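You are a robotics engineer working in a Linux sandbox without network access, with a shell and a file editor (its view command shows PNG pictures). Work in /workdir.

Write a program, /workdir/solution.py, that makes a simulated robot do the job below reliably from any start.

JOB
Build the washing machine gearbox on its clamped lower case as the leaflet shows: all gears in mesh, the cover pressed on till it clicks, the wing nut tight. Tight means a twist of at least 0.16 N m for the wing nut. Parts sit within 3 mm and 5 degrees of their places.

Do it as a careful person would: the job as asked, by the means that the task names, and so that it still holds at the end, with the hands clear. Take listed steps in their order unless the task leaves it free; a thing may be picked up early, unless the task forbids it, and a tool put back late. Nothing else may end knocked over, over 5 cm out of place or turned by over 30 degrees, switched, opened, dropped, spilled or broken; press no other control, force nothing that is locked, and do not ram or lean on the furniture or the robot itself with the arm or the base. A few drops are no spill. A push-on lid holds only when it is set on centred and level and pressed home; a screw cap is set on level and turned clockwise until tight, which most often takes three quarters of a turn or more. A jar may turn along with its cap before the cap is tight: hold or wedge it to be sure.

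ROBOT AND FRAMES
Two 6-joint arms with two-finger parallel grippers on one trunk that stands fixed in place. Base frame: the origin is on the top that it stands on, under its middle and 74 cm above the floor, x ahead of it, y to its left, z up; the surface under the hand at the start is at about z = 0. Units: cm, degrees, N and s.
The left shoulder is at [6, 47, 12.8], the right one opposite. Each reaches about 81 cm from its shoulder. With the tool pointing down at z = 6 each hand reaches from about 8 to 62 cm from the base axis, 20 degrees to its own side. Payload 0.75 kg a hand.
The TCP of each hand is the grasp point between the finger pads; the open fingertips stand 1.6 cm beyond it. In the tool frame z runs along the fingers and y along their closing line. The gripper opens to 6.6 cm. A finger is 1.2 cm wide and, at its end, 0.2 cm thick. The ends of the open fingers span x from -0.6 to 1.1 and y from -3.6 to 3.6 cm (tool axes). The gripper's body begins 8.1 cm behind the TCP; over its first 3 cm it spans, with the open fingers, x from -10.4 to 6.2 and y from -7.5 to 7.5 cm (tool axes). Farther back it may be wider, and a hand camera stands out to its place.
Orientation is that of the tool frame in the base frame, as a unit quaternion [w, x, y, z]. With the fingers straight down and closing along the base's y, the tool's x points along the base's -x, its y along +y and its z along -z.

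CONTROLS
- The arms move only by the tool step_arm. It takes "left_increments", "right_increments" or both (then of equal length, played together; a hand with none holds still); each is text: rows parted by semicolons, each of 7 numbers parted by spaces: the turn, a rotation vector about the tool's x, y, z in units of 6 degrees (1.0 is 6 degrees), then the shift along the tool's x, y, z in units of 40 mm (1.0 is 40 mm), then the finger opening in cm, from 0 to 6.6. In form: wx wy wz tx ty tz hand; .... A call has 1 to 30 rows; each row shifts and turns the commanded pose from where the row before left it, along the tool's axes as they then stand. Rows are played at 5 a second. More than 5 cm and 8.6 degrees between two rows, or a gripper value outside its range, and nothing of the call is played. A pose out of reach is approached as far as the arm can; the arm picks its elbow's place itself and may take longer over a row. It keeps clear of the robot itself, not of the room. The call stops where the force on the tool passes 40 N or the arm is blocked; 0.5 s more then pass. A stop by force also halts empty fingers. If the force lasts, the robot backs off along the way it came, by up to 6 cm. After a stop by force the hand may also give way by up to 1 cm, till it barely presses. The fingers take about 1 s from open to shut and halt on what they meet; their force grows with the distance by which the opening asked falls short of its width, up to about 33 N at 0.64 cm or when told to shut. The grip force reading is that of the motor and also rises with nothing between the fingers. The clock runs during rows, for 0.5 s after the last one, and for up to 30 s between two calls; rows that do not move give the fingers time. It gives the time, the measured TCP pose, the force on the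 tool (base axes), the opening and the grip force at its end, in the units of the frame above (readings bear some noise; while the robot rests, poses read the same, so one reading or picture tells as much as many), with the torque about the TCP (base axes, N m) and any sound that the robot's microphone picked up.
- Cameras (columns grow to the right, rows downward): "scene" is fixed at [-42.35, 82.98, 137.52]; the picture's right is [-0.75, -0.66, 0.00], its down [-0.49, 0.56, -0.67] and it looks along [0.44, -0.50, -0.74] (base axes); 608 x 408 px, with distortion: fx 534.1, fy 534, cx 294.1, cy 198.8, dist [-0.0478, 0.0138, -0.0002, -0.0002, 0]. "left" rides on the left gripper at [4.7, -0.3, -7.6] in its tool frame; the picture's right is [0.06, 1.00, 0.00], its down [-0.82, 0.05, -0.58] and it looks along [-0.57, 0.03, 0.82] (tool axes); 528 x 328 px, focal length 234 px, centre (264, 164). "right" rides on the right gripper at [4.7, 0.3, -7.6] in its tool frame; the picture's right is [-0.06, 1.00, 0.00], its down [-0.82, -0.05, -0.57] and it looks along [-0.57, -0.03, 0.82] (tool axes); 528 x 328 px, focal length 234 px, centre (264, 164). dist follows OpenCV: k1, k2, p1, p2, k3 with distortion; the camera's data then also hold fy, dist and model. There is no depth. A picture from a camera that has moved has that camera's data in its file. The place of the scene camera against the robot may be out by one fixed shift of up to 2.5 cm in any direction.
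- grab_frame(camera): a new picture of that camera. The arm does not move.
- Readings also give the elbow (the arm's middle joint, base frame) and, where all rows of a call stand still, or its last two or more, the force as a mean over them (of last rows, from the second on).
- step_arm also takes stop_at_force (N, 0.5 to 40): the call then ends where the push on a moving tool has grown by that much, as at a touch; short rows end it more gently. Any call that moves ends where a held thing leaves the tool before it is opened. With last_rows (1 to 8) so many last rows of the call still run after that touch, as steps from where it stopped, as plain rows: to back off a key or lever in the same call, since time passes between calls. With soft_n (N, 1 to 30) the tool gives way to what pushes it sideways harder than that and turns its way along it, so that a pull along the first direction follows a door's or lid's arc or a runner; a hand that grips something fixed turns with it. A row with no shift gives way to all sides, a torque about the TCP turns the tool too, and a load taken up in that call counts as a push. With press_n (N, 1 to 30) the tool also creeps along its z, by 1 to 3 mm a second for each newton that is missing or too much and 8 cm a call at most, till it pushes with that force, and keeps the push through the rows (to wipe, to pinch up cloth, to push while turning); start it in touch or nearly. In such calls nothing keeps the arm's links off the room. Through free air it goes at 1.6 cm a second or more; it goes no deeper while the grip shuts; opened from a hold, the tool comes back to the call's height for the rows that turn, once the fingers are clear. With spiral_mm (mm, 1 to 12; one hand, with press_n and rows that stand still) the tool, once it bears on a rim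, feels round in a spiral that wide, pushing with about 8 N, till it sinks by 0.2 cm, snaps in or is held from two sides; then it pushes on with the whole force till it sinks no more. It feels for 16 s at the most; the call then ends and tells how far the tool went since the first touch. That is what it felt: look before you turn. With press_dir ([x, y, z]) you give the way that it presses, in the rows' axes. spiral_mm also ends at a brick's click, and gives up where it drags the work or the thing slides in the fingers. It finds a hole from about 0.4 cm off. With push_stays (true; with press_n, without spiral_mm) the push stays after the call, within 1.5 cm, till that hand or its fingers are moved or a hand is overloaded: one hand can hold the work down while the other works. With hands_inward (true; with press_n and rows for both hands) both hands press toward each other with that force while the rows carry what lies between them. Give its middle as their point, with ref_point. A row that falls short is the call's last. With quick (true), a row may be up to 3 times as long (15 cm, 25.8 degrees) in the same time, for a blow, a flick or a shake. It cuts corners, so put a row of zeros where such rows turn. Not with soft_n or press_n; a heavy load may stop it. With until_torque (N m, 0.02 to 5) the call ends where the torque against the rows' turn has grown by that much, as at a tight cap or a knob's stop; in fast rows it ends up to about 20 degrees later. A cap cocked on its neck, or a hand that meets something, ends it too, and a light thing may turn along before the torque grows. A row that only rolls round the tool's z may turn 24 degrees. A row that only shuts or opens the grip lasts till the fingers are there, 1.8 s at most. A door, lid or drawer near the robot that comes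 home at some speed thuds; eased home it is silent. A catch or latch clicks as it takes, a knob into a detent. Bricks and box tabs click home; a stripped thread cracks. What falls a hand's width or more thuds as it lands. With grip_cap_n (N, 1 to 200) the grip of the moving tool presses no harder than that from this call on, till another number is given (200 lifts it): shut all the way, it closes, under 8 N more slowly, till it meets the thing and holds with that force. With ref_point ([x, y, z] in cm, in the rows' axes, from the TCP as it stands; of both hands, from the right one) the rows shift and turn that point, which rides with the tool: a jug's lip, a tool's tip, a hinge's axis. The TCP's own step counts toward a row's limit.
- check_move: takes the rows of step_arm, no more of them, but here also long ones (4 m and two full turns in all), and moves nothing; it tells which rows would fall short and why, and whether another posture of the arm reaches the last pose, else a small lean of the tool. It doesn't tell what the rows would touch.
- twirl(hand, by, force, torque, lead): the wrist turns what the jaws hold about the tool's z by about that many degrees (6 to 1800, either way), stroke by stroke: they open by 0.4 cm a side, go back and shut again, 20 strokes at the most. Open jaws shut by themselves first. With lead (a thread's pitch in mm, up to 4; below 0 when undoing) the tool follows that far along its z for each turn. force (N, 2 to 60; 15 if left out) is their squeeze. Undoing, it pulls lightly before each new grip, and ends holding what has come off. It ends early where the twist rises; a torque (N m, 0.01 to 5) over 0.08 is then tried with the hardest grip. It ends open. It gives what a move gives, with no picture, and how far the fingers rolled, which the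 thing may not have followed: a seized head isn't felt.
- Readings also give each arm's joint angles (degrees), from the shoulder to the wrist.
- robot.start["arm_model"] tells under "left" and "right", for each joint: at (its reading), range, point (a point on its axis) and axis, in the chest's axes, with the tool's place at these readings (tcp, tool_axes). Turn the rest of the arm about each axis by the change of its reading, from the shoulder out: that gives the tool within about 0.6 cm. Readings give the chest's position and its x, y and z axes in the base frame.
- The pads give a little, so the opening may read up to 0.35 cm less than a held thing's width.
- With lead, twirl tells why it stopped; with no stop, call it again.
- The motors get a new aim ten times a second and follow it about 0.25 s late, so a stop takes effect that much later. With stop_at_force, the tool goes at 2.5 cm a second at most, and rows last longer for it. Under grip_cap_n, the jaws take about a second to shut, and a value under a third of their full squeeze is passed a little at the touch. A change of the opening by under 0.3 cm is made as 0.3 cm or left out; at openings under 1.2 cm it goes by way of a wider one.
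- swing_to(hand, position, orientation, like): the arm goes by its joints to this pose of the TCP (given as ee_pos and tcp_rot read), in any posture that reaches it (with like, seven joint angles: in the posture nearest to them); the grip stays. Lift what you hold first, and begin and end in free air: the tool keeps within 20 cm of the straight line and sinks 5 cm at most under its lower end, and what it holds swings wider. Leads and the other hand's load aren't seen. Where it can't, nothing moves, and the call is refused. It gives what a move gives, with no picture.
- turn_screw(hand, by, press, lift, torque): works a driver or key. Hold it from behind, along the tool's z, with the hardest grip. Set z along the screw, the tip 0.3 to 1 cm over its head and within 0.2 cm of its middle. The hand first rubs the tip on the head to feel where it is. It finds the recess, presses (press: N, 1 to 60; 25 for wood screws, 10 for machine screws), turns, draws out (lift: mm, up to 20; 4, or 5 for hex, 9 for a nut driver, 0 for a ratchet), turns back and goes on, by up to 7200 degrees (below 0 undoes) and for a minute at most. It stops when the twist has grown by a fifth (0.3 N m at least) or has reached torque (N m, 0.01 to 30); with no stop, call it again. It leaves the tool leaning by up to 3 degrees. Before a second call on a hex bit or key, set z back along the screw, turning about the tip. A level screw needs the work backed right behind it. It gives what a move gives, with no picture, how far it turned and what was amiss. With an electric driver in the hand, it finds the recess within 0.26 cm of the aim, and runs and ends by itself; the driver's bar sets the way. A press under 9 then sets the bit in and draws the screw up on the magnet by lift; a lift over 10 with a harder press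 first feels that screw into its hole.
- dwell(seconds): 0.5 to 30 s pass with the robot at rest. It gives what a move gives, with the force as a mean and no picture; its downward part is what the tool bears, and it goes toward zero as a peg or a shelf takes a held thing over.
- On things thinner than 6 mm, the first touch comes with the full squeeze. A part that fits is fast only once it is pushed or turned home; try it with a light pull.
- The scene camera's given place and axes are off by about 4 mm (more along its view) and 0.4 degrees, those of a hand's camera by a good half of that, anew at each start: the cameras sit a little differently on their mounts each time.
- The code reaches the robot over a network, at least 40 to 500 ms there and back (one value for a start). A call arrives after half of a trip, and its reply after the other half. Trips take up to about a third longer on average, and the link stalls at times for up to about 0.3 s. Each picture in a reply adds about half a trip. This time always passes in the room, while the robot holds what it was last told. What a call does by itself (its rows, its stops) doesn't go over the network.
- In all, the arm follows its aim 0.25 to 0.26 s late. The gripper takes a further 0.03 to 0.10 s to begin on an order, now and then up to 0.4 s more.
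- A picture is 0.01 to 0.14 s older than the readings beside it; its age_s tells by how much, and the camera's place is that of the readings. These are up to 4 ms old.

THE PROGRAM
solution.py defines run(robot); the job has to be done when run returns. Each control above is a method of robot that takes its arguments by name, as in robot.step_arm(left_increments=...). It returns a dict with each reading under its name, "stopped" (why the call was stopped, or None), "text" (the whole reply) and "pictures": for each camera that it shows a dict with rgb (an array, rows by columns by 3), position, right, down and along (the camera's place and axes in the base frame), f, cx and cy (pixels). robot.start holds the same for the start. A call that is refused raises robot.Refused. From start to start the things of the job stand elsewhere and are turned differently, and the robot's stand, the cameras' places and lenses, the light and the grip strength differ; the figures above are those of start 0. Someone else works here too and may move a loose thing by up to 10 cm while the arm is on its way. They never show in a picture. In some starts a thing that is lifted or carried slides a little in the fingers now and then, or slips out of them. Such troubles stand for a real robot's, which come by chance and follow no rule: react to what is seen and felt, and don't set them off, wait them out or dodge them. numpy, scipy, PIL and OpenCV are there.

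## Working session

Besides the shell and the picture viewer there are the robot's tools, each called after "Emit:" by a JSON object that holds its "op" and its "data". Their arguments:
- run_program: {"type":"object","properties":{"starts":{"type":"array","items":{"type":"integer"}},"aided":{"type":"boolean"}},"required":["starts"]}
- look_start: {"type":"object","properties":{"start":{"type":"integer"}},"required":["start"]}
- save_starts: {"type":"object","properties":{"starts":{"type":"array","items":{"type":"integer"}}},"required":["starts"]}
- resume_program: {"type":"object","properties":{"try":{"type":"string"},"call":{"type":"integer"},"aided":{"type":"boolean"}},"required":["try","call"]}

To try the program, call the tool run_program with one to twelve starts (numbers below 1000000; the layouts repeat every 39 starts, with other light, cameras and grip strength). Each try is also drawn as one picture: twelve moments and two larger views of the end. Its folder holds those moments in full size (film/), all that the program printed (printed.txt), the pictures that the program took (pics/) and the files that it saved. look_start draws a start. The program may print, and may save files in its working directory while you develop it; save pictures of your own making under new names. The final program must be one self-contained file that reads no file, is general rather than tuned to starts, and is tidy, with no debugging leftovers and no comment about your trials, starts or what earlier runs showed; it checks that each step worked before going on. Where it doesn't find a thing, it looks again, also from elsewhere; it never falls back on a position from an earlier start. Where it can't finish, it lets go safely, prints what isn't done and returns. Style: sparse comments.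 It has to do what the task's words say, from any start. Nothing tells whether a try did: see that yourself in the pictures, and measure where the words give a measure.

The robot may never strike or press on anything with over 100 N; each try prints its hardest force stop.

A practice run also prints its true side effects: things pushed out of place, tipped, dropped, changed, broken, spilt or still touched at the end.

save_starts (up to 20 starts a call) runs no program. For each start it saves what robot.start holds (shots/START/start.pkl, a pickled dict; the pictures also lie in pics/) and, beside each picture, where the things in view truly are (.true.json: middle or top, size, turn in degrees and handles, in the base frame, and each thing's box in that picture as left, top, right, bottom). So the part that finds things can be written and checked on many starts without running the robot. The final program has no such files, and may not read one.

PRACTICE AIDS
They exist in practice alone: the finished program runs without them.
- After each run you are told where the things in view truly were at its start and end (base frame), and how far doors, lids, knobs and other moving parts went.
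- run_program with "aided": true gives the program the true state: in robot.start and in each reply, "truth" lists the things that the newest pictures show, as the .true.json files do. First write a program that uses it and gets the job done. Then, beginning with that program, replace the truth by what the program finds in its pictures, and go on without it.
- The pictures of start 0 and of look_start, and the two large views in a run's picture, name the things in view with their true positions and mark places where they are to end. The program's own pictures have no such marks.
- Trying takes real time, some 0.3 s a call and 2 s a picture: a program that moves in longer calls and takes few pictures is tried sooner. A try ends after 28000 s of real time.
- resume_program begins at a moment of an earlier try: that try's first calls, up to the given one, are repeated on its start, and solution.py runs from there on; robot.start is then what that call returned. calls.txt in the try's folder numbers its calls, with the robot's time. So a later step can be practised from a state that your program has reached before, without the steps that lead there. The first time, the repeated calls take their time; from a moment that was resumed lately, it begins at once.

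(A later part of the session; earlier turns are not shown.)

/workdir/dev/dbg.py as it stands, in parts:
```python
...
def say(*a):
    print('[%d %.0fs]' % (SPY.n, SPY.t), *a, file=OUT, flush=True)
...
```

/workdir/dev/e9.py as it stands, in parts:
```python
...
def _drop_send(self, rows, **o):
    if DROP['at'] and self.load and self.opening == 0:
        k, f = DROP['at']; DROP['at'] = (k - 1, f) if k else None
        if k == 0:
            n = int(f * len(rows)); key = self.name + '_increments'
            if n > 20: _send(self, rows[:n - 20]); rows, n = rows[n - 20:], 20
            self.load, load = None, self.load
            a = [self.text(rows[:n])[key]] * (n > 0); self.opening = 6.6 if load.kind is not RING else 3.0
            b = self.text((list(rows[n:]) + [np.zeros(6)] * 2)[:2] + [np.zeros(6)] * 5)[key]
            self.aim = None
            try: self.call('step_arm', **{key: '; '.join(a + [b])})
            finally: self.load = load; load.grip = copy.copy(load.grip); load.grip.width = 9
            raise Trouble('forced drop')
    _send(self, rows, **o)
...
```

Emit:
{"op": "run_program", "data": {"starts": [3,5,7,8,14,16,17,18], "aided": true}}

```text
start 3: the program ran to its end; ended at 2550 s after 1015 calls; force stops 0; side effects: none; picture: runs/019_start3/film.png
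truly, at the start (base frame, cm): planet carrier middle [17.2, -6.9, 1.6], turned 21.0 degrees; planet gear middle [7.4, -10.0, 1.2], turned 127.0 degrees; planet gear middle [27.7, -4.0, 1.2], turned -81.0 degrees; planet gear middle [23.7, 12.5, 1.2], turned 138.0 degrees; planet gear middle [37.0, -24.9, 1.2], turned -138.0 degrees; sun gear shaft middle [15.5, 15.1, 4.0], turned 112.0 degrees; ring gear middle [43.3, 12.5, 0.8], turned -21.0 degrees; belt pulley middle [12.1, -29.1, 1.1], turned -165.0 degrees; gearbox cover middle [32.0, -40.2, 1.4], turned 8.0 degrees; wing nut middle [16.9, -17.8, 1.1], turned 158.0 degrees; buzzer middle [32.7, 30.5, 1.8], turned -90.0 degrees; leaflet middle [53.8, -21.0, 13.3], turned -90.0 degrees; white relay middle [27.7, 31.7, 1.9], turned -90.0 degrees; control card middle [32.7, 36.0, 2.5], turned -90.0 degrees; pink parts block middle [27.7, 37.5, 1.2], turned -90.0 degrees
truly, at the end (base frame, cm): sun gear shaft middle [28.7, -21.0, 7.0], turned -168.0 degrees; ring gear middle [28.7, -21.0, 3.8], turned -90.0 degrees; belt pulley middle [28.7, -21.0, 8.7], turned 88.0 degrees; gearbox cover middle [28.7, -21.0, 6.0], turned 90.0 degrees; wing nut middle [28.7, -21.0, 10.9], turned 26.0 degrees; black film capacitor middle [32.7, 43.0, 2.5], turned -90.0 degrees; control card middle [32.7, 36.0, 2.5], turned -90.0 degrees; blue can capacitor middle [27.7, 43.7, 2.4], turned -90.0 degrees; buzzer middle [32.7, 30.5, 1.8], turned -90.0 degrees; rectifier module middle [27.7, 38.0, 2.1], turned -90.0 degrees; leaflet middle [53.8, -21.0, 13.3], turned -90.0 degrees; pink parts block middle [27.7, 37.5, 1.2], turned -90.0 degrees; white relay middle [27.7, 31.7, 1.9], turned -90.0 degrees; ceramic fuse middle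 [22.7, 37.5, 2.1], turned -90.0 degrees; leaflet middle [53.8, 63.0, 13.3], turned -90.0 degrees
The gearbox is built.
wall 3500 cpu 731 pics 248

start 5: the program ran to its end; ended at 1963 s after 519 calls; force stops 0; side effects: none; picture: runs/019_start5/film.png
truly, at the start (base frame, cm): planet carrier middle [42.2, 1.4, 1.6], turned 82.0 degrees; planet gear middle [31.7, 9.6, 1.2], turned 72.0 degrees; planet gear middle [39.0, 11.1, 1.2], turned -69.0 degrees; planet gear middle [29.3, -25.1, 1.2], turned 99.0 degrees; planet gear middle [11.7, -11.5, 1.2], turned -146.0 degrees; sun gear shaft middle [28.4, -0.8, 4.0], turned 111.0 degrees; ring gear middle [41.9, 23.2, 0.8], turned -4.0 degrees; belt pulley middle [25.8, -38.8, 1.1], turned -24.0 degrees; gearbox cover middle [45.8, -35.7, 1.4], turned -90.0 degrees; wing nut middle [47.7, -24.8, 1.1], turned -127.0 degrees; buzzer middle [42.7, 35.5, 1.8], turned -90.0 degrees; white relay middle [37.7, 36.7, 1.9], turned -90.0 degrees; leaflet middle [64.0, -22.8, 13.3], turned -91.0 degrees; control card middle [42.7, 41.0, 2.5], turned -90.0 degrees; pink parts block middle [37.7, 42.5, 1.2], turned -90.0 degrees
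truly, at the end (base frame, cm): planet carrier middle [38.7, -16.0, 3.8], turned 0.0 degrees; planet gear middle [38.7, -19.0, 4.2], turned 35.0 degrees; planet gear middle [35.7, -16.0, 4.2], turned -117.0 degrees; planet gear middle [41.7, -16.0, 4.2], turned 92.0 degrees; planet gear middle [38.7, -13.0, 4.2], turned -179.0 degrees; sun gear shaft middle [38.7, -16.0, 7.0], turned 86.0 degrees; ring gear middle [41.9, 23.2, 0.8], turned -4.0 degrees; belt pulley middle [25.8, -38.8, 1.1], turned -24.0 degrees; gearbox cover middle [45.8, -35.7, 1.4], turned -90.0 degrees; wing nut middle [47.7, -24.8, 1.1], turned -127.0 degrees; control card middle [42.7, 41.0, 2.5], turned -90.0 degrees; rectifier module middle [37.7, 43.0, 2.1], turned -90.0 degrees; white relay middle [37.7, 36.7, 1.9], turned -90.0 degrees; black film capacitor middle [42.7, 48.0, 2.5], turned -90.0 degrees; buzzer middle [42.7, 35.5, 1.8], turned -90.0 degrees; blue can capacitor middle [37.7, 48.7, 2.4], turned -90.0 degrees
Giving up: a pose is beyond the right arm
The hand is not clear: a pose is beyond the right arm
Not done: fitting the sun gear shaft, fitting the ring gear, fitting the cover, fitting the belt pulley, fitting the wing nut, pressing the cover home, tightening the wing nut
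wall 2973 cpu 892 pics 158

start 7: the program ran to its end; ended at 1996 s after 800 calls; force stops 0; side effects: none; picture: runs/019_start7/film.png
truly, at the start (base frame, cm): planet carrier middle [40.9, 4.2, 1.6], turned 84.0 degrees; planet gear middle [32.8, 14.4, 1.2], turned -18.0 degrees; planet gear middle [19.3, -12.2, 1.2], turned -117.0 degrees; planet gear middle [30.5, 30.7, 1.2], turned -175.0 degrees; planet gear middle [18.4, -5.9, 1.2], turned -45.0 degrees; sun gear shaft middle [16.6, 1.5, 4.0], turned -136.0 degrees; ring gear middle [46.3, 29.3, 0.8], turned -178.0 degrees; belt pulley middle [15.9, -27.2, 1.1], turned 75.0 degrees; gearbox cover middle [33.4, -32.6, 1.4], turned -116.0 degrees; wing nut middle [30.8, 1.1, 1.1], turned 153.0 degrees; leaflet middle [59.4, -9.1, 13.3], turned -90.0 degrees; buzzer middle [37.7, 40.5, 1.8], turned -90.0 degrees; white relay middle [32.7, 41.7, 1.9], turned -90.0 degrees; control card middle [37.7, 46.0, 2.5], turned -90.0 degrees
truly, at the end (base frame, cm): planet carrier middle [33.7, -11.0, 3.8], turned 92.0 degrees; planet gear middle [30.7, -11.1, 4.2], turned -60.0 degrees; planet gear middle [33.6, -8.0, 4.2], turned -121.0 degrees; sun gear shaft middle [33.7, -11.0, 7.0], turned 95.0 degrees; ring gear middle [33.7, -11.0, 3.8], turned 90.0 degrees; belt pulley middle [33.7, -11.0, 8.7], turned 61.0 degrees; gearbox cover middle [33.7, -11.0, 6.0], turned -90.0 degrees; wing nut middle [19.6, -7.3, 0.8], turned 98.0 degrees; rectifier module middle [32.7, 48.0, 2.1], turned -90.0 degrees; black film capacitor middle [37.7, 53.0, 2.5], turned -90.0 degrees; pink parts block middle [32.7, 47.5, 1.2], turned -90.0 degrees; leaflet middle [59.4, -9.1, 13.3], turned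 -90.0 degrees; leaflet middle [58.8, 73.0, 13.3], turned -90.0 degrees
Giving up: too much has gone wrong
Not done: fitting the wing nut, tightening the wing nut
wall 2576 cpu 614 pics 204

start 8: the program ran to its end; ended at 5015 s after 2668 calls; force stops 0; side effects: none; picture: runs/019_start8/film.png
truly, at the start (base frame, cm): planet carrier middle [38.7, 11.3, 1.6], turned 0.0 degrees; planet gear middle [37.2, -0.6, 1.2], turned -177.0 degrees; planet gear middle [23.6, 3.1, 1.2], turned -27.0 degrees; planet gear middle [17.8, -15.9, 1.2], turned 152.0 degrees; planet gear middle [14.5, 5.4, 1.2], turned -114.0 degrees; sun gear shaft middle [26.5, 20.1, 4.0], turned -128.0 degrees; ring gear middle [40.7, 29.1, 0.8], turned 88.0 degrees; belt pulley middle [24.7, -52.7, 1.1], turned 47.0 degrees; gearbox cover middle [6.9, -26.7, 1.4], turned -80.0 degrees; wing nut middle [43.1, -30.0, 1.1], turned 130.0 degrees; leaflet middle [58.8, -11.0, 13.3], turned -90.0 degrees; buzzer middle [37.7, 40.5, 1.8], turned -90.0 degrees; white relay middle [32.7, 41.7, 1.9], turned -90.0 degrees; control card middle [37.7, 46.0, 2.5], turned -90.0 degrees; pink parts block middle [32.7, 47.5, 1.2], turned -90.0 degrees; blue can capacitor middle [32.7, 53.7, 2.4], turned -90.0 degrees
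truly, at the end (base frame, cm): planet carrier middle [33.7, -11.0, 3.8], turned -1.0 degrees; planet gear middle [37.2, -0.6, 1.2], turned -177.0 degrees; planet gear middle [20.8, -7.5, 1.2], turned -38.0 degrees; planet gear middle [33.8, -8.0, 4.2], turned 112.0 degrees; planet gear middle [14.5, 5.4, 1.2], turned -114.0 degrees; sun gear shaft middle [26.5, 20.1, 4.0], turned -128.0 degrees; ring gear middle [40.7, 29.1, 0.8], turned 88.0 degrees; belt pulley middle [24.7, -52.7, 1.1], turned 47.0 degrees; gearbox cover middle [6.9, -26.7, 1.4], turned -80.0 degrees; wing nut middle [43.1, -30.0, 1.1], turned 130.0 degrees; buzzer middle [37.7, 40.5, 1.8], turned -90.0 degrees; control card middle [37.7, 46.0, 2.5], turned -90.0 degrees; white relay middle [32.7, 41.7, 1.9], turned -90.0 degrees; rectifier module middle [32.7, 48.0, 2.1], turned -90.0 degrees; black film capacitor middle [37.7, 53.0, 2.5], turned -90.0 degrees; pink parts block middle [32.7, 47.5, 1.2], turned -90.0 degrees
Giving up: too much has gone wrong
Not done: fitting the planet gear, fitting the planet gear, fitting the planet gear, fitting the planet gear, fitting the sun gear shaft, fitting the ring gear, fitting the cover, fitting the belt pulley, fitting the wing nut, pressing the cover home, tightening the wing nut
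wall 5274 cpu 246 pics 643

start 14: the program ran to its end; ended at 6550 s after 1644 calls; force stops 6, the hardest at 42 N; side effects: none; picture: runs/019_start14/film.png
truly, at the start (base frame, cm): planet carrier middle [41.4, 6.8, 1.6], turned -85.0 degrees; planet gear middle [18.3, -15.5, 1.2], turned -58.0 degrees; planet gear middle [22.5, 5.8, 1.2], turned 109.0 degrees; planet gear middle [23.4, -3.5, 1.2], turned 107.0 degrees; planet gear middle [38.6, -18.1, 1.2], turned -25.0 degrees; sun gear shaft middle [26.4, 27.9, 4.0], turned -162.0 degrees; ring gear middle [42.2, 27.7, 0.8], turned -35.0 degrees; belt pulley middle [17.3, -30.7, 1.1], turned 151.0 degrees; gearbox cover middle [44.2, -33.8, 1.4], turned -83.0 degrees; wing nut middle [13.3, -1.2, 1.1], turned 167.0 degrees; leaflet middle [62.7, -7.0, 13.3], turned -88.0 degrees; buzzer middle [42.7, 45.5, 1.8], turned -90.0 degrees; white relay middle [37.7, 46.7, 1.9], turned -90.0 degrees
truly, at the end (base frame, cm): planet carrier middle [38.7, -6.0, 3.8], turned -92.0 degrees; planet gear middle [35.7, -5.9, 4.2], turned -50.0 degrees; sun gear shaft middle [38.7, -6.0, 7.0], turned 132.0 degrees; ring gear middle [38.7, -6.0, 3.8], turned -90.0 degrees; belt pulley middle [38.7, -6.0, 8.7], turned 80.0 degrees; gearbox cover middle [38.7, -6.0, 6.0], turned -90.0 degrees; wing nut middle [38.7, -6.0, 10.9], turned -149.0 degrees; buzzer middle [42.7, 45.5, 1.8], turned -90.0 degrees; white relay middle [37.7, 46.7, 1.9], turned -90.0 degrees; control card middle [42.7, 51.0, 2.5], turned -90.0 degrees; rectifier module middle [37.7, 53.0, 2.1], turned -90.0 degrees; ceramic fuse middle [32.7, 52.5, 2.1], turned -90.0 degrees; pink parts block middle [37.7, 52.5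, 1.2], turned -90.0 degrees; black film capacitor middle [42.7, 58.0, 2.5], turned -90.0 degrees; blue can capacitor middle [37.7, 58.7, 2.4], turned -90.0 degrees; leaflet middle [62.7, -7.0, 13.3], turned -88.0 degrees
The gearbox is built.
wall 8889 cpu 3425 pics 485

start 16: the program did not end by itself; ended at 22030 s after 4192 calls; force stops 21, the hardest at 41 N; side effects: none; picture: runs/019_start16/film.png
truly, at the start (base frame, cm): planet carrier middle [45.0, 9.7, 1.6], turned -86.0 degrees; planet gear middle [32.9, 17.3, 1.2], turned -37.0 degrees; planet gear middle [21.5, 1.9, 1.2], turned -53.0 degrees; planet gear middle [45.6, -19.0, 1.2], turned 164.0 degrees; planet gear middle [17.5, 17.6, 1.2], turned 72.0 degrees; sun gear shaft middle [26.7, 14.1, 4.0], turned 68.0 degrees; ring gear middle [50.8, 30.0, 0.8], turned 79.0 degrees; belt pulley middle [43.0, -34.1, 1.1], turned 87.0 degrees; gearbox cover middle [29.8, -25.4, 1.4], turned -103.0 degrees; wing nut middle [31.3, 5.4, 1.1], turned 26.0 degrees; buzzer middle [42.7, 45.5, 1.8], turned -90.0 degrees; white relay middle [37.7, 46.7, 1.9], turned -90.0 degrees; control card middle [42.7, 51.0, 2.5], turned -90.0 degrees; rectifier module middle [37.7, 53.0, 2.1], turned -90.0 degrees; ceramic fuse middle [32.7, 52.5, 2.1], turned -90.0 degrees; pink parts block middle [37.7, 52.5, 1.2], turned -90.0 degrees
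truly, at the end (base frame, cm): planet carrier middle [38.7, -6.0, 3.8], turned -90.0 degrees; planet gear middle [38.7, -9.1, 4.2], turned -84.0 degrees; planet gear middle [41.7, -6.0, 4.2], turned -92.0 degrees; planet gear middle [38.7, -3.0, 4.2], turned -178.0 degrees; planet gear middle [35.7, -6.0, 4.2], turned 49.0 degrees; sun gear shaft middle [34.5, -8.6, 4.0], turned -94.0 degrees; ring gear middle [50.8, 30.0, 0.8], turned 79.0 degrees; belt pulley middle [43.0, -34.1, 1.1], turned 87.0 degrees; gearbox cover middle [29.8, -25.4, 1.4], turned -103.0 degrees; wing nut middle [31.3, 5.4, 1.1], turned 26.0 degrees; buzzer middle [42.7, 45.5, 1.8], turned -90.0 degrees; white relay middle [37.7, 46.7, 1.9], turned -90.0 degrees; control card middle [42.7, 51.0, 2.5], turned -90.0 degrees; rectifier module middle [37.7, 53.0, 2.1], turned -90.0 degrees; ceramic fuse middle [32.7, 52.5, 2.1], turned -90.0 degrees; pink parts block middle [37.7, 52.5, 1.2], turned -90.0 degrees

start 17: the program ran to its end; ended at 7311 s after 1538 calls; force stops 6, the hardest at 42 N; side effects: none; picture: runs/019_start17/film.png
truly, at the start (base frame, cm): planet carrier middle [46.7, 7.1, 1.6], turned -76.0 degrees; planet gear middle [37.2, 27.3, 1.2], turned 20.0 degrees; planet gear middle [21.4, -22.3, 1.2], turned 153.0 degrees; planet gear middle [33.8, 1.5, 1.2], turned 161.0 degrees; planet gear middle [30.4, 17.0, 1.2], turned -130.0 degrees; ring gear middle [20.5, 2.1, 0.8], turned -70.0 degrees; belt pulley middle [39.2, -42.6, 1.1], turned 83.0 degrees; gearbox cover middle [43.9, -26.9, 1.4], turned -71.0 degrees; wing nut middle [14.9, -14.0, 1.1], turned 44.0 degrees; leaflet middle [64.4, -8.3, 13.3], turned -89.0 degrees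; buzzer middle [42.7, 40.5, 1.8], turned -90.0 degrees; white relay middle [37.7, 41.7, 1.9], turned -90.0 degrees; control card middle [42.7, 46.0, 2.5], turned -90.0 degrees; ceramic fuse middle [32.7, 47.5, 2.1], turned -90.0 degrees; rectifier module middle [37.7, 48.0, 2.1], turned -90.0 degrees; pink parts block middle [37.7, 47.5, 1.2], turned -90.0 degrees
truly, at the end (base frame, cm): planet carrier middle [38.7, -11.0, 3.8], turned 0.0 degrees; planet gear middle [38.7, -14.0, 4.2], turned 52.0 degrees; planet gear middle [38.7, -8.0, 4.2], turned 162.0 degrees; planet gear middle [41.7, -11.0, 4.2], turned 83.0 degrees; planet gear middle [35.7, -11.0, 4.2], turned -68.0 degrees; sun gear shaft middle [8.8, 11.1, 1.2], turned -32.0 degrees; ring gear middle [20.5, 2.1, 0.8], turned -70.0 degrees; belt pulley middle [39.2, -42.6, 1.1], turned 83.0 degrees; gearbox cover middle [43.9, -26.9, 1.4], turned -71.0 degrees; wing nut middle [14.9, -14.0, 1.1], turned 44.0 degrees; leaflet middle [64.5, -8.3, 13.3], turned -89.0 degrees
Giving up: a pose is beyond the left arm
The hand is not clear: a pose is beyond the left arm
Not done: fitting the sun gear shaft, fitting the ring gear, fitting the cover, fitting the belt pulley, fitting the wing nut, pressing the cover home, tightening the wing nut
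wall 9541 cpu 4258 pics 490

start 18: the program ran to its end; ended at 5693 s after 2652 calls; force stops 0; side effects: none; picture: runs/019_start18/film.png
truly, at the start (base frame, cm): planet carrier middle [17.4, -6.5, 1.6], turned 97.0 degrees; planet gear middle [37.1, 7.4, 1.2], turned 142.0 degrees; planet gear middle [25.4, 22.3, 1.2], turned 26.0 degrees; planet gear middle [28.5, -26.2, 1.2], turned 164.0 degrees; planet gear middle [49.9, -11.1, 1.2], turned -111.0 degrees; sun gear shaft middle [30.4, 11.6, 4.0], turned 52.0 degrees; ring gear middle [47.5, 23.4, 0.8], turned -16.0 degrees; belt pulley middle [49.3, -44.0, 1.1], turned -151.0 degrees; gearbox cover middle [42.4, -25.4, 1.4], turned -111.0 degrees; wing nut middle [17.1, -36.2, 1.1], turned -178.0 degrees; leaflet middle [64.6, -7.7, 13.3], turned -88.0 degrees; white relay middle [37.7, 46.7, 1.9], turned -90.0 degrees; buzzer middle [42.7, 45.5, 1.8], turned -90.0 degrees; control card middle [42.7, 51.0, 2.5], turned -90.0 degrees; ceramic fuse middle [32.7, 52.5, 2.1], turned -90.0 degrees; rectifier module middle [37.7, 53.0, 2.1], turned -90.0 degrees
truly, at the end (base frame, cm): planet carrier middle [38.7, -6.0, 3.8], turned 90.0 degrees; planet gear middle [41.7, -5.9, 4.2], turned 88.0 degrees; planet gear middle [26.0, -6.1, 1.2], turned -11.0 degrees; planet gear middle [37.4, -7.3, 4.5], turned 48.0 degrees; planet gear middle [38.7, -2.9, 4.2], turned -55.0 degrees; sun gear shaft middle [30.4, 11.6, 4.0], turned 52.0 degrees; ring gear middle [47.5, 23.4, 0.8], turned -16.0 degrees; belt pulley middle [49.3, -44.0, 1.1], turned -151.0 degrees; gearbox cover middle [42.4, -25.4, 1.4], turned -111.0 degrees; wing nut middle [17.1, -36.2, 1.1], turned -178.0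 degrees; buzzer middle [42.7, 45.5, 1.8], turned -90.0 degrees; white relay middle [37.7, 46.7, 1.9], turned -90.0 degrees; control card middle [42.7, 51.0, 2.5], turned -90.0 degrees; pink parts block middle [37.7, 52.5, 1.2], turned -90.0 degrees; black film capacitor middle [42.7, 58.0, 2.5], turned -90.0 degrees; blue can capacitor middle [37.7, 58.7, 2.4], turned -90.0 degrees
Giving up: too much has gone wrong
Not done: fitting the planet gear, fitting the planet gear, fitting the planet gear, fitting the sun gear shaft, fitting the ring gear, fitting the cover, fitting the belt pulley, fitting the wing nut, pressing the cover home, tightening the wing nut
wall 5709 cpu 308 pics 652
```

```bash
cd /workdir; cat > dev/story.sh <<'EOF'
#!/bin/bash
# story.sh RUN [from] [n]
grep -E "TROUBLE|dropped|examine|stage|==== |REFUSED" runs/$1/say.txt | grep -v "forced drop" | awk -v a=${2:-0} '{n=substr($1,2)+0; if(n>=a) print}' | sed -E 's/ [0-9]+s\]/]/; s/; the commanded.*//; s/ case \[.*//; s/==== checkpoint/==/; s/ +/ /g; s/yaw -?[0-9]+ //; s/([0-9]\.[0-9])[0-9]([] ])/\1\2/g' | cut -c1-140 | head -${3:-30}
EOF
chmod +x dev/story.sh; dev/story.sh 019_start8 0 14; echo; dev/story.sh 019_start18 0 24; grep -A14 "line up" runs/019_start8/say.txt | sed -n 30,44p | cut -c1-150
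```

```text
[30] == planet carrier
[45] dropped planet carrier from [ 34.2 -10.8 5.2 ]
[58] examine [ 34.3 -10.7 3. ] 0.8 [ 34.4 -10.7 2.1] {T [-0.6 -0.2 0.1] tilt 0/1.3 foot 2.2}
[58] == planet gear
[75] dropped planet gear from [34.3 -7.6 5.6]
[88] examine [ 34.3 -10.7 3. ] 0.6 [34.2 -7.7 4.6] {T [-0.7 -0.2 -0.0] tilt 11/9.6 foot 4.2}
[88] == planet gear
[175] TROUBLE the planet gear does not go in
[184] == planet gear
[264] TROUBLE the planet gear does not go in
[273] == planet gear
[360] TROUBLE the planet gear does not go in
[369] == planet gear
[454] TROUBLE the planet gear does not go in

[30] == planet carrier
[46] dropped planet carrier from [38.6 -5.9 4.8 ]
[59] examine [38.5 -5.9 3. ] 0.8 [38.1 -5.8 2.8] {T [ 0.0 -0.1 0.0] tilt 0/0.5 foot 3.0}
[59] == planet carrier
[86] == planet gear
[100] dropped planet gear from [38.5 -3.0 6.6]
[113] examine [38.5 -5.9 3. ] 0.5 [36.7 -7.7 5.2] {T [ 0.1 -0.0 0.0] tilt 136/135.5 foot 2.5}
[119] examine [35.6 -9.5 1.5 ] 0.5 [36.7 -7.7 5.2] {T [ 0.1 -0.0 0.1] tilt 136/136.0 foot 2.5}
[128] examine [34.2 -3.8 1.5 ] 0.5 [36.7 -7.7 5.4] {T [ 0.1 -0.0 -0.0] tilt 136/135.4 foot 2.5}
[128] == planet gear
[152] == planet gear
[167] dropped planet gear from [41.5 -5.7 5.5]
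[180] examine [38.5 -5.8 3. ] 0.5 [36.6 -7.7 5.2] {T [ 0.1 -0.1 0.0] tilt 134/133.2 foot 2.4}
[180] == planet gear
[180] stage left [18.5 1.5] cost 0.7 lean 0 width 1.7 tilt 0
[282] TROUBLE the planet gear does not go in
[291] == planet gear
[374] TROUBLE the planet gear does not go in
[383] == planet gear
[462] TROUBLE the planet gear does not go in
[471] == planet gear
[551] TROUBLE the planet gear does not go in
[560] == planet gear
[642] TROUBLE the planet gear does not go in
[201 453s] lower 1.70 -> 2.45 [ 1.05 -0.19 -0.08  0.07  0.34] [2.5, 3.2, 12.6]
[205 461s] lower 1.70 -> 2.41 [ 0.98 -0.36  0.14  0.08  0.29] [0.4, 1.1, 10.9]
[209 469s] lower 1.70 -> 2.42 [ 1.05 -0.36  0.34  0.06  0.24] [2.1, 2.7, 14.3]
[215 480s] lower 1.70 -> 2.40 [ 1.05 -0.4   0.06  0.13  0.35] [-0.1, -0.1, 12.1]
[220 490s] lower 1.70 -> 2.41 [ 1.02 -0.44  0.18  0.09  0.38] [3.3, 3.8, 16.2]
[224 498s] lower 1.70 -> 2.40 [ 1.07 -0.44  0.43  0.04  0.39] [2.4, 5.2, 14.1]
[229 508s] lower 1.70 -> 2.37 [ 0.83 -0.45  0.21  0.06  0.28] [1.9, 1.2, 14.4]
[234 517s] lower 1.70 -> 2.38 [ 0.94 -0.37  0.27  0.09  0.32] [1.7, 0.6, 11.8]
[240 528s] lower 1.70 -> 2.39 [ 0.94 -0.2   0.29  0.08  0.31] [1.0, 0.9, 10.3]
[244 536s] lower 1.70 -> 2.37 [ 1.07 -0.55  0.36  0.08  0.39] [-0.1, 0.2, 8.4]
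[249 546s] lower 1.70 -> 2.39 [ 0.92 -0.46  0.39 -0.01  0.35] [0.4, 0.3, 6.0]
[253 554s] lower 1.70 -> 2.39 [ 1.06 -0.42  0.12  0.05  0.38] [2.7, 3.4, 9.9]
[258 564s] lower 1.70 -> 2.39 [ 0.96 -0.46  0.1   0.08  0.38] [2.2, 2.9, 7.5]
[262 571s] lower 1.70 -> 2.37 [ 1.14 -0.48  0.25  0.07  0.31] [2.5, 2.6, 7.5]
--
```

```bash
cd /workdir && dev/story.sh 019_start5 330 22; echo; dev/story.sh 019_start7 740 9; echo; dev/story.sh 019_start3 0 100 | grep -v == | cut -c1-125
```

```text
[333] examine [ 31.7 -10.5 1.5 ] 0.3 [ 32.8 -11.8 1.1] {T [ 6.0 -0.1 5.9] tilt 0/90.8 foot 3.0}
[342] examine [ 31.2 -22.0 1.5 ] 0.4 [ 36.1 -21.1 1.4] {T [-0.0 2.4 4.0] tilt 0/67.8 foot 3.0}
[351] examine [38.8 -9.4 1.5 ] 0.3 [ 38.6 -13.2 3. ] {T [-0.2 1.1 4.3] tilt 0/94.5 foot 3.0}
[357] examine [ 45.0 -10.4 1.5 ] 0.3 [ 39.5 -13.8 6.8] {T [-0.6 1.8 0.3] tilt 0/92.5 foot 3.0}
[363] examine [35.2 -7.4 1.5 ] 0.3 [37.9 -7.2 4.2] {T [ 0.7 -4.9 3.9] tilt 0/107.4 foot 3.0}
[370] examine [43.1 15.8 1.5 ] 0.2 [46.3 18.9 1.0] {T [-10.7 -32.5 4.9] tilt 0/75.5 foot 3.0}
[376] examine [47.6 19.5 1.5 ] 0.2 [43.9 15.4 1.2] {T [ -4.4 -35.3 5.9] tilt 0/93.1 foot 3.0}
[390] examine [ 43.0 -28.9 1.5 ] 0.4 [ 39.1 -24.9 1.1] {T [-0.3 5.0 5.3] tilt 0/83.2 foot 3.0}
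[396] examine [ 38.6 -32.5 1.5 ] 0.4 [ 37.6 -23.5 2.3] {T [4.8 8.3 5.8] tilt 0/107.4 foot 3.0}
[402] examine [ 27.2 -33.2 1.5 ] 0.0 [ 27.2 -33.2 1.5 ] {T [11.4 17.2 1.5 ] tilt 0/0.0 foot 3.0}
[412] examine [ 29.9 -42.5 1.5 ] 0.2 [ 30.8 -43.2 3.0] {T [10.9 24.6 3.9] tilt 0/90.5 foot 3.0}
[418] examine [ 24.3 -44. 1.5] 0.2 [ 25.4 -42.3 0.9] {T [14.1 30.2 5.5] tilt 0/83.4 foot 3.0}
[424] examine [ 54.6 -45.1 1.5 ] 0.2 [ 48.7 -43.0 3.4] {T [-8.3 23.6 2.4] tilt 0/73.9 foot 3.0}
[430] examine [ 58.8 -49.2 1.5 ] 0.2 [ 54.5 -46.6 3.2] {T [-18.7 27.9 3.9] tilt 0/92.2 foot 3.0}
[440] examine [42.6 -6.7 1.5 ] 0.3 [37.4 -6.9 5.7] {T [ 1.3 -5.1 2.3] tilt 0/106.5 foot 3.0}
[447] examine [40.7 25.5 1.5 ] 0.0 [40.7 25.5 1.5 ] {T [ -2.0 -41.5 1.5 ] tilt 0/0.0 foot 3.0}
[457] examine [44.4 23.5 1.5 ] 0.2 [39.5 25.4 1.9] {T [ -3.0 -38.1 5.5] tilt 0/97.5 foot 3.0}
[474] examine [ 38.9 -38.9 1.5 ] 0.2 [ 41.4 -42.8 1.1] {T [-4.9 23.7 4.5] tilt 0/70.9 foot 3.0}
[487] examine [38.4 18.0 1.5 ] 0.0 [38.4 18.0 1.5 ] {T [ 0.2 -34.0 1.5 ] tilt 0/0.0 foot 3.0}
[495] examine [47.9 26.1 1.5 ] 0.0 [47.9 26.1 1.5 ] {T [ -9.2 -42.1 1.5 ] tilt 0/0.0 foot 3.0}
[503] examine [35.7 26.7 1.5 ] 0.0 [35.7 26.7 1.5 ] {T [ 3. -42.7 1.5 ] tilt 0/0.0 foot 3.0}
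[509] == sun gear shaft

[743] == wing nut
[743] TROUBLE the wing nut is out of reach
[747] == wing nut
[747] TROUBLE the wing nut is out of reach
[751] == wing nut
[751] TROUBLE the wing nut is out of reach
[755] == wing nut
[755] TROUBLE the wing nut is out of reach
[759] == wing nut

[48] dropped planet carrier from [ 28.2 -21.1 4.5]
[61] examine [ 28.1 -21.1 3. ] 0.8 [ 28.2 -21.0 2.0] {T [0.5 0.1 0.1] tilt 0/1.0 foot 2.2}
[75] dropped planet gear from [ 28.3 -18.1 6.1]
[88] examine [ 28.1 -21.1 3. ] 0.0 [ 28.1 -21.1 3. ] {T [ 8.4 4.8 -2.5 ] tilt 90/0.0 foot -0.5}
[94] examine [ 33.5 -15.2 1.5 ] 0.7 [ 35.8 -15.3 1.6] {T [0.4 0.1 0.0] tilt 90/91.0 foot -0.5}
[130] dropped planet gear from [ 29.6 -13.9 6.8]
[140] TROUBLE the planet gear is not where it was
[184] dropped planet gear from [ 25.1 -21.3 6.1]
[197] examine [ 28.1 -21.1 3. ] 0.6 [ 25.1 -21.1 2.8] {T [0.5 0.1 0.1] tilt 0/1.1 foot 3.0}
[197] stage right [32. -6.] cost 42.9 lean 72 width 3.3 tilt 22
[234] dropped planet gear from [ 28.5 -21.9 6.7 ]
[279] dropped sun gear shaft from [ 26.7 -16.6 6.8]
[292] examine [ 28.1 -21.1 3. ] 0.3 [ 25.8 -27.7 2.2] {T [-0.6 30.0 -2.4] tilt 102/68.6 foot -2.0}
[298] examine [24.9 -8.8 1.5 ] 0.5 [25.2 -5.5 2. ] {T [ 0.5 0.2 -0.0] tilt 102/101.0 foot -2.0}
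[304] examine [25.1 -4.4 1.8 ] 0.5 [25.3 -5.5 2. ] {T [ 0.6 0.2 -0. ] tilt 102/101.6 foot -2.0}
[304] stage right [29. -3.] cost 16.3 lean 66 width 1.2 tilt 8
[325] TROUBLE the sun gear shaft is not where it was
[357] stage left [23. 0.] cost 0.8 lean 0 width 1.1 tilt 0
[393] dropped ring gear from [ 28.2 -21.1 11.3]
[406] examine [ 28.1 -21.2 3. ] 0.6 [ 25.9 -20.6 4.1] {T [ 0.5 0.2 -0.0] tilt 36/35.5 foot -0.1}
[460] dropped cover from [ 29.4 -29.3 12.0]
[474] TROUBLE the cover is not where it was
[487] examine [ 29.2 -32.8 1.5 ] 0.7 [ 29.8 -33.8 0.5] {T [ 0.5 0.1 -0.0] tilt 6/5.4 foot -0.4}
[555] dropped belt pulley from [ 28.2 -21.1 11.5]
[568] examine [ 28.1 -21.1 3. ] 0.8 [ 28.2 -21.2 7.5] {T [0.5 0.2 0.0] tilt 0/0.4 foot 7.6}
[582] dropped wing nut from [ 28.1 -21.2 12.3]
[595] examine [ 28.1 -21.1 3. ] 0.8 [ 26.6 -20.7 9.1] {T [0.4 0.1 0.0] tilt 80/81.3 foot 7.9}
[595] stage right [21.5 -4.5] cost 30.8 lean 30 width 4.1 tilt 0
[607] TROUBLE the right arm stopped: stopped in row 4 (right hand): the held thing left the tool
[608] dropped wing nut from [ 25.9 -20.7 10.5 ]
[621] examine [ 28.1 -21.1 3. ] 0.7 [ 26.4 -20.6 9.2 ] {T [0.4 0.1 0.0] tilt 81/84.0 foot 7.9}
[621] stage right [ 15.5 -16.5] cost 57.7 lean -66 width 4.1 tilt 23
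[633] TROUBLE the fingers did not close on the wing nut as they should
[646] examine [ 28.1 -21.1 3. ] 0.6 [ 26.8 -20.0 9.1] {T [0.5 0.2 0.0] tilt 82/82.7 foot 7.8}
[646] stage right [18.5 -7.5] cost 56.2 lean 66 width 4.1 tilt 12
[659] TROUBLE the fingers did not close on the wing nut as they should
[672] examine [ 28.1 -21.1 3. ] 0.5 [ 27.3 -19.7 9.1] {T [0.5 0.1 0.0] tilt 82/82.3 foot 7.9}
[672] stage right [18.5 -7.5] cost 50.9 lean 66 width 4.1 tilt 12
[685] TROUBLE the fingers did not close on the wing nut as they should
[698] examine [ 28.1 -21.1 3. ] 0.5 [ 27.9 -19.4 9.1] {T [0.4 0.1 0.1] tilt 83/82.0 foot 7.9}
[698] stage right [23. -6.] cost 51.4 lean 60 width 4.1 tilt 12
[711] TROUBLE the fingers did not close on the wing nut as they should
[724] examine [ 28.1 -21.1 3. ] 0.5 [ 28.6 -19.5 9.1] {T [0.4 0.1 0.0] tilt 83/82.6 foot 7.9}
[724] stage left [14. 3.] cost 46.5 lean -48 width 4.1 tilt 12
[738] TROUBLE the fingers did not close on the wing nut as they should
[752] examine [ 28.1 -21.1 3. ] 0.5 [ 29.0 -19.6 9.1] {T [0.4 0.1 0.0] tilt 81/79.7 foot 7.8}
[758] examine [ 30.1 -16.1 1.5 ] 0.5 [ 29.0 -19.6 9.2] {T [0.5 0.1 0.0] tilt 81/80.6 foot 7.8}
[758] stage left [23. 0.] cost 22.9 lean -24 width 4.1 tilt 0
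[774] TROUBLE the fingers did not close on the wing nut as they should
[788] examine [ 28.1 -21.1 3. ] 0.6 [ 29.8 -20.3 9.2] {T [0.5 0.2 0. ] tilt 82/81.4 foot 7.9}
[788] stage right [26. -6.] cost 30.6 lean 42 width 4.1 tilt 12
[801] TROUBLE the right arm stopped: stopped in row 4 (right hand): the held thing left the tool
[802] dropped wing nut from [ 30.2 -20.7 10.7]
[815] examine [ 28.1 -21.1 3. ] 0.7 [ 29.7 -20.9 9.1] {T [0.4 0.2 0.0] tilt 82/80.9 foot 7.9}
[815] stage right [24.5 -6. ] cost 41.1 lean 42 width 4.1 tilt 12
[828] TROUBLE the right arm stopped: stopped in row 4 (right hand): the held thing left the tool
[829] dropped wing nut from [ 29.8 -21.1 10.7]
[842] examine [ 28.1 -21.1 3. ] 0.7 [ 29.6 -21.1 9.3] {T [0.4 0.2 0.0] tilt 90/87.7 foot 8.1}
[842] stage right [ 15.5 -16.5] cost 42.3 lean -48 width 4.1 tilt 12
```

```bash
cd /workdir && f() { dev/story.sh $1 $2 400 | grep -v -E "==|\] 0\.[0-3] \[" | sed -E 's/examine \[[^]]*\]/ex/; s/TROUBLE the/!/' | cut -c1-110 | head -$3; echo; }; f 019_start14 0 44; f 019_start16 200 22; f 019_start17 250 20
```

```text
[44] dropped planet carrier from [38.7 -6.5 4.9]
[57] ex 0.8 [39.0 -6.2 1.9] {T [-0.3 0.3 0.2] tilt 0/1.0 foot 2.2}
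[73] dropped planet gear from [38.9 -3.2 5.6]
[86] ex 0.5 [39. -3.2 2.7] {T [-0.3 0.2 0.2] tilt 0/1.2 foot 3.0}
[107] dropped planet gear from [42. -6.3 5.8 ]
[120] ex 0.5 [42.0 -6.2 2.7] {T [-0.3 0.2 0.2] tilt 0/0.9 foot 3.0}
[135] dropped planet gear from [36. -6.3 6.5]
[148] ex 0.6 [ 37.1 -10.4 2.7] {T [-0.3 0.3 0.2] tilt 0/0.8 foot 3.0}
[154] ex 0.6 [ 37.1 -10.3 2.7] {T [-0.3 0.2 0.2] tilt 0/0.9 foot 3.0}
[185] ! fingers did not close on the planet gear as they should
[198] ex 0.5 [ 36.8 -10.1 2.8] {T [-0.3 0.2 0.1] tilt 0/1.9 foot 3.0}
[204] ex 0.5 [ 36.9 -10.1 2.8] {T [-0.3 0.2 0.1] tilt 0/1.2 foot 3.0}
[218] dropped planet gear from [39.0 -9.1 6.1]
[231] ex 0.6 [39.0 -9.3 2.8] {T [-0.3 0.3 0.1] tilt 0/0.8 foot 3.0}
[231] stage left [23. 0.] cost 0.9 lean 0 width 1.2 tilt 0
[266] dropped sun gear shaft from [39.0 -6.4 5.8]
[291] ex 0.4 [ 36.3 -14.0 5.4] {T [ 2.0 12.0 1.7] tilt 0/92.1 foot 3.0}
[420] ! right arm stopped: stopped in row 5 (right hand): the force on the tool passed its limit at 40 N (the 
[574] ! right arm stopped: stopped in row 5 (right hand): the force on the tool passed its limit at 40 N (the 
[734] ! right arm stopped: stopped in row 5 (right hand): the force on the tool passed its limit at 40 N (the 
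[902] ! right arm stopped: stopped in row 5 (right hand): the force on the tool passed its limit at 40 N (the 
[1062] ! right arm stopped: stopped in row 5 (right hand): the force on the tool passed its limit at 40 N (the
[1175] ex 0.4 [ 17.1 -36.3 1.2] {T [22.4 34.1 4.8 ] tilt 0/75.7 foot 3.0}
[1228] ! right arm stopped: stopped in row 5 (right hand): the force on the tool passed its limit at 42 N (the
[1312] ex 0.5 [39.0 -6.3 2.9] {T [-0.3 0.3 0.0] tilt 0/0.3 foot 3.0}
[1312] stage left [23. 6.] cost 6.1 lean 0 width 1.1 tilt 0
[1348] dropped ring gear from [34.2 -2.3 12. ]
[1411] dropped cover from [38.9 -6.3 12.1]
[1424] ex 0.8 [39.0 -6.3 4.8] {T [-0.3 0.4 -0.0] tilt 0/0.8 foot 4.8}
[1457] dropped belt pulley from [39. -6.4 12.3]
[1470] ex 0.8 [39.0 -6.3 7.5] {T [-0.3 0.3 0.0] tilt 0/0.5 foot 7.6}
[1486] dropped wing nut from [32.5 -5.1 10.0]

[202] dropped planet gear from [38.3 -8.9 6.1]
[215] ex 0.6 [38.2 -8.9 2.9] {T [ 0.3 -0.0 0.0] tilt 0/0.4 foot 3.0}
[229] dropped sun gear shaft from [38.4 -6.1 6.9]
[248] ex 0.4 [33.3 -8.5 1.1] {T [ 2.1 -3.9 3.1] tilt 129/93.1 foot -0.4}
[254] ex 0.4 [33.4 -8.4 2.8] {T [-1.1 2.8 2.6] tilt 129/111.3 foot -0.4}
[408] ! right arm stopped: stopped in row 5 (right hand): the force on the tool passed its limit at 40 N (the 
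[481] ex 0.4 [ 35.6 -11.2 1.8] {T [-3.5 -0.1 0.6] tilt 129/68.5 foot -0.4}
[519] ex 0.4 [ 32.5 -11.1 1.8] {T [ 2.0 -1.3 3.0] tilt 129/103.5 foot -0.4}
[589] ! right arm stopped: stopped in row 5 (right hand): the force on the tool passed its limit at 40 N (the 
[609] ex 0.4 [32.9 -9.3 3.7 ] {T [-1.1 3.2 2.0] tilt 129/115.5 foot -0.4}
[650] ex 0.4 [33.2 -9.0 2.3] {T [ 2.3 -3.3 2.0] tilt 129/95.6 foot -0.4}
[661] ex 0.4 [37.3 -7.1 6.1] {T [ 0.6 -0.3 -0.5] tilt 129/112.9 foot -0.4}
[684] ex 0.4 [33.0 -9.9 4.3] {T [-1.1 3.2 2.0] tilt 129/125.7 foot -0.4}
[737] ! sun gear shaft is not where it was
[750] ex 0.4 [ 35.4 -11.9 1.6] {T [-2.5 0.1 0.6] tilt 129/64.4 foot -0.4}
[756] ex 0.4 [33.0 -9.2 3.6] {T [-1.1 3.2 2.0] tilt 129/114.9 foot -0.4}
[762] ex 0.4 [33.1 -9.1 2.0] {T [ 2.2 -3.3 2.2] tilt 129/94.6 foot -0.4}
[768] ex 0.4 [ 35.5 -10.7 6.9] {T [ 0.8 -1.2 -3.6] tilt 129/78.8 foot -0.4}
[783] ex 0.4 [34.1 -8.5 3.8] {T [-1.3 3.5 0.5] tilt 129/96.5 foot -0.4}
[870] ! right arm stopped: stopped in row 4 (right hand): the force on the tool passed its limit at 40 N (the 
[884] ex 0.4 [ 32.3 -10.7 1.7] {T [ 2.5 -1.6 1.1 ] tilt 129/72.9 foot -0.4}
[890] ex 0.4 [33.9 -8.4 3.3] {T [-1.5 2.9 1.9] tilt 129/109.2 foot -0.4}

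[258] ex 0.7 [ 35.6 -10.8 2.9] {T [ 0.0 -0.1 0.0] tilt 0/0.8 foot 3.0}
[258] stage left [11. -6.] cost 4.2 lean 0 width 1.7 tilt 11
[292] dropped planet gear from [ 38.5 -13.9 5.9]
[305] ex 0.7 [ 38.6 -13.9 2.9] {T [ 0.0 -0.1 0.0] tilt 0/0.9 foot 3.0}
[305] stage left [11. -6.] cost 5.6 lean -16 width 1.2 tilt 0
[342] dropped sun gear shaft from [ 38.5 -11.0 5.9]
[361] ex 0.4 [ 37.4 -17.6 1.8] {T [2.2 6.8 1.4] tilt 130/79.6 foot -0.4}
[376] ex 0.4 [43.7 -8.5 4.1] {T [-1.8 3.4 2.0] tilt 130/122.7 foot -0.4}
[382] ex 0.4 [44.1 -7.7 2.5] {T [-2.0 3.1 2.7] tilt 130/109.7 foot -0.4}
[397] ex 0.4 [ 33.0 -16.1 1.5] {T [9.8 3.8 2.7] tilt 130/94.9 foot -0.4}
[412] ex 0.4 [ 35.8 -15.9 1.8 ] {T [4.4 4.7 1.1] tilt 130/74.6 foot -0.4}
[421] ex 0.4 [41.8 -6.7 5.7 ] {T [-0.6 2.1 -1.2] tilt 130/95.9 foot -0.4}
[427] ex 0.4 [43.8 -7.1 2.9] {T [-1.1 2.6 2.2] tilt 130/108.4 foot -0.4}
[442] ex 0.4 [32.4 -3.9 3.9] {T [10.2 -0.7 1.7] tilt 130/115.3 foot -0.4}
[460] ex 0.4 [ 37.6 -17.5 1.7] {T [1.9 6.8 2.0] tilt 130/87.5 foot -0.4}
[536] ! right arm stopped: stopped in row 5 (right hand): the force on the tool passed its limit at 40 N (the 
[556] ex 0.4 [ 37.5 -17.3 1.2 ] {T [1.7 7.1 2.6] tilt 130/88.3 foot -0.4}
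[592] ex 0.4 [44.0 -7.8 2.8] {T [-1.9 3.2 2.4] tilt 130/109.6 foot -0.4}
[601] ex 0.4 [ 36.2 -15.8 1.4] {T [4.2 4.5 1.4] tilt 130/73.1 foot -0.4}
[610] ex 0.4 [43.8 -6.9 1.9] {T [-1.9 2.5 2.6] tilt 130/98.9 foot -0.4}
```

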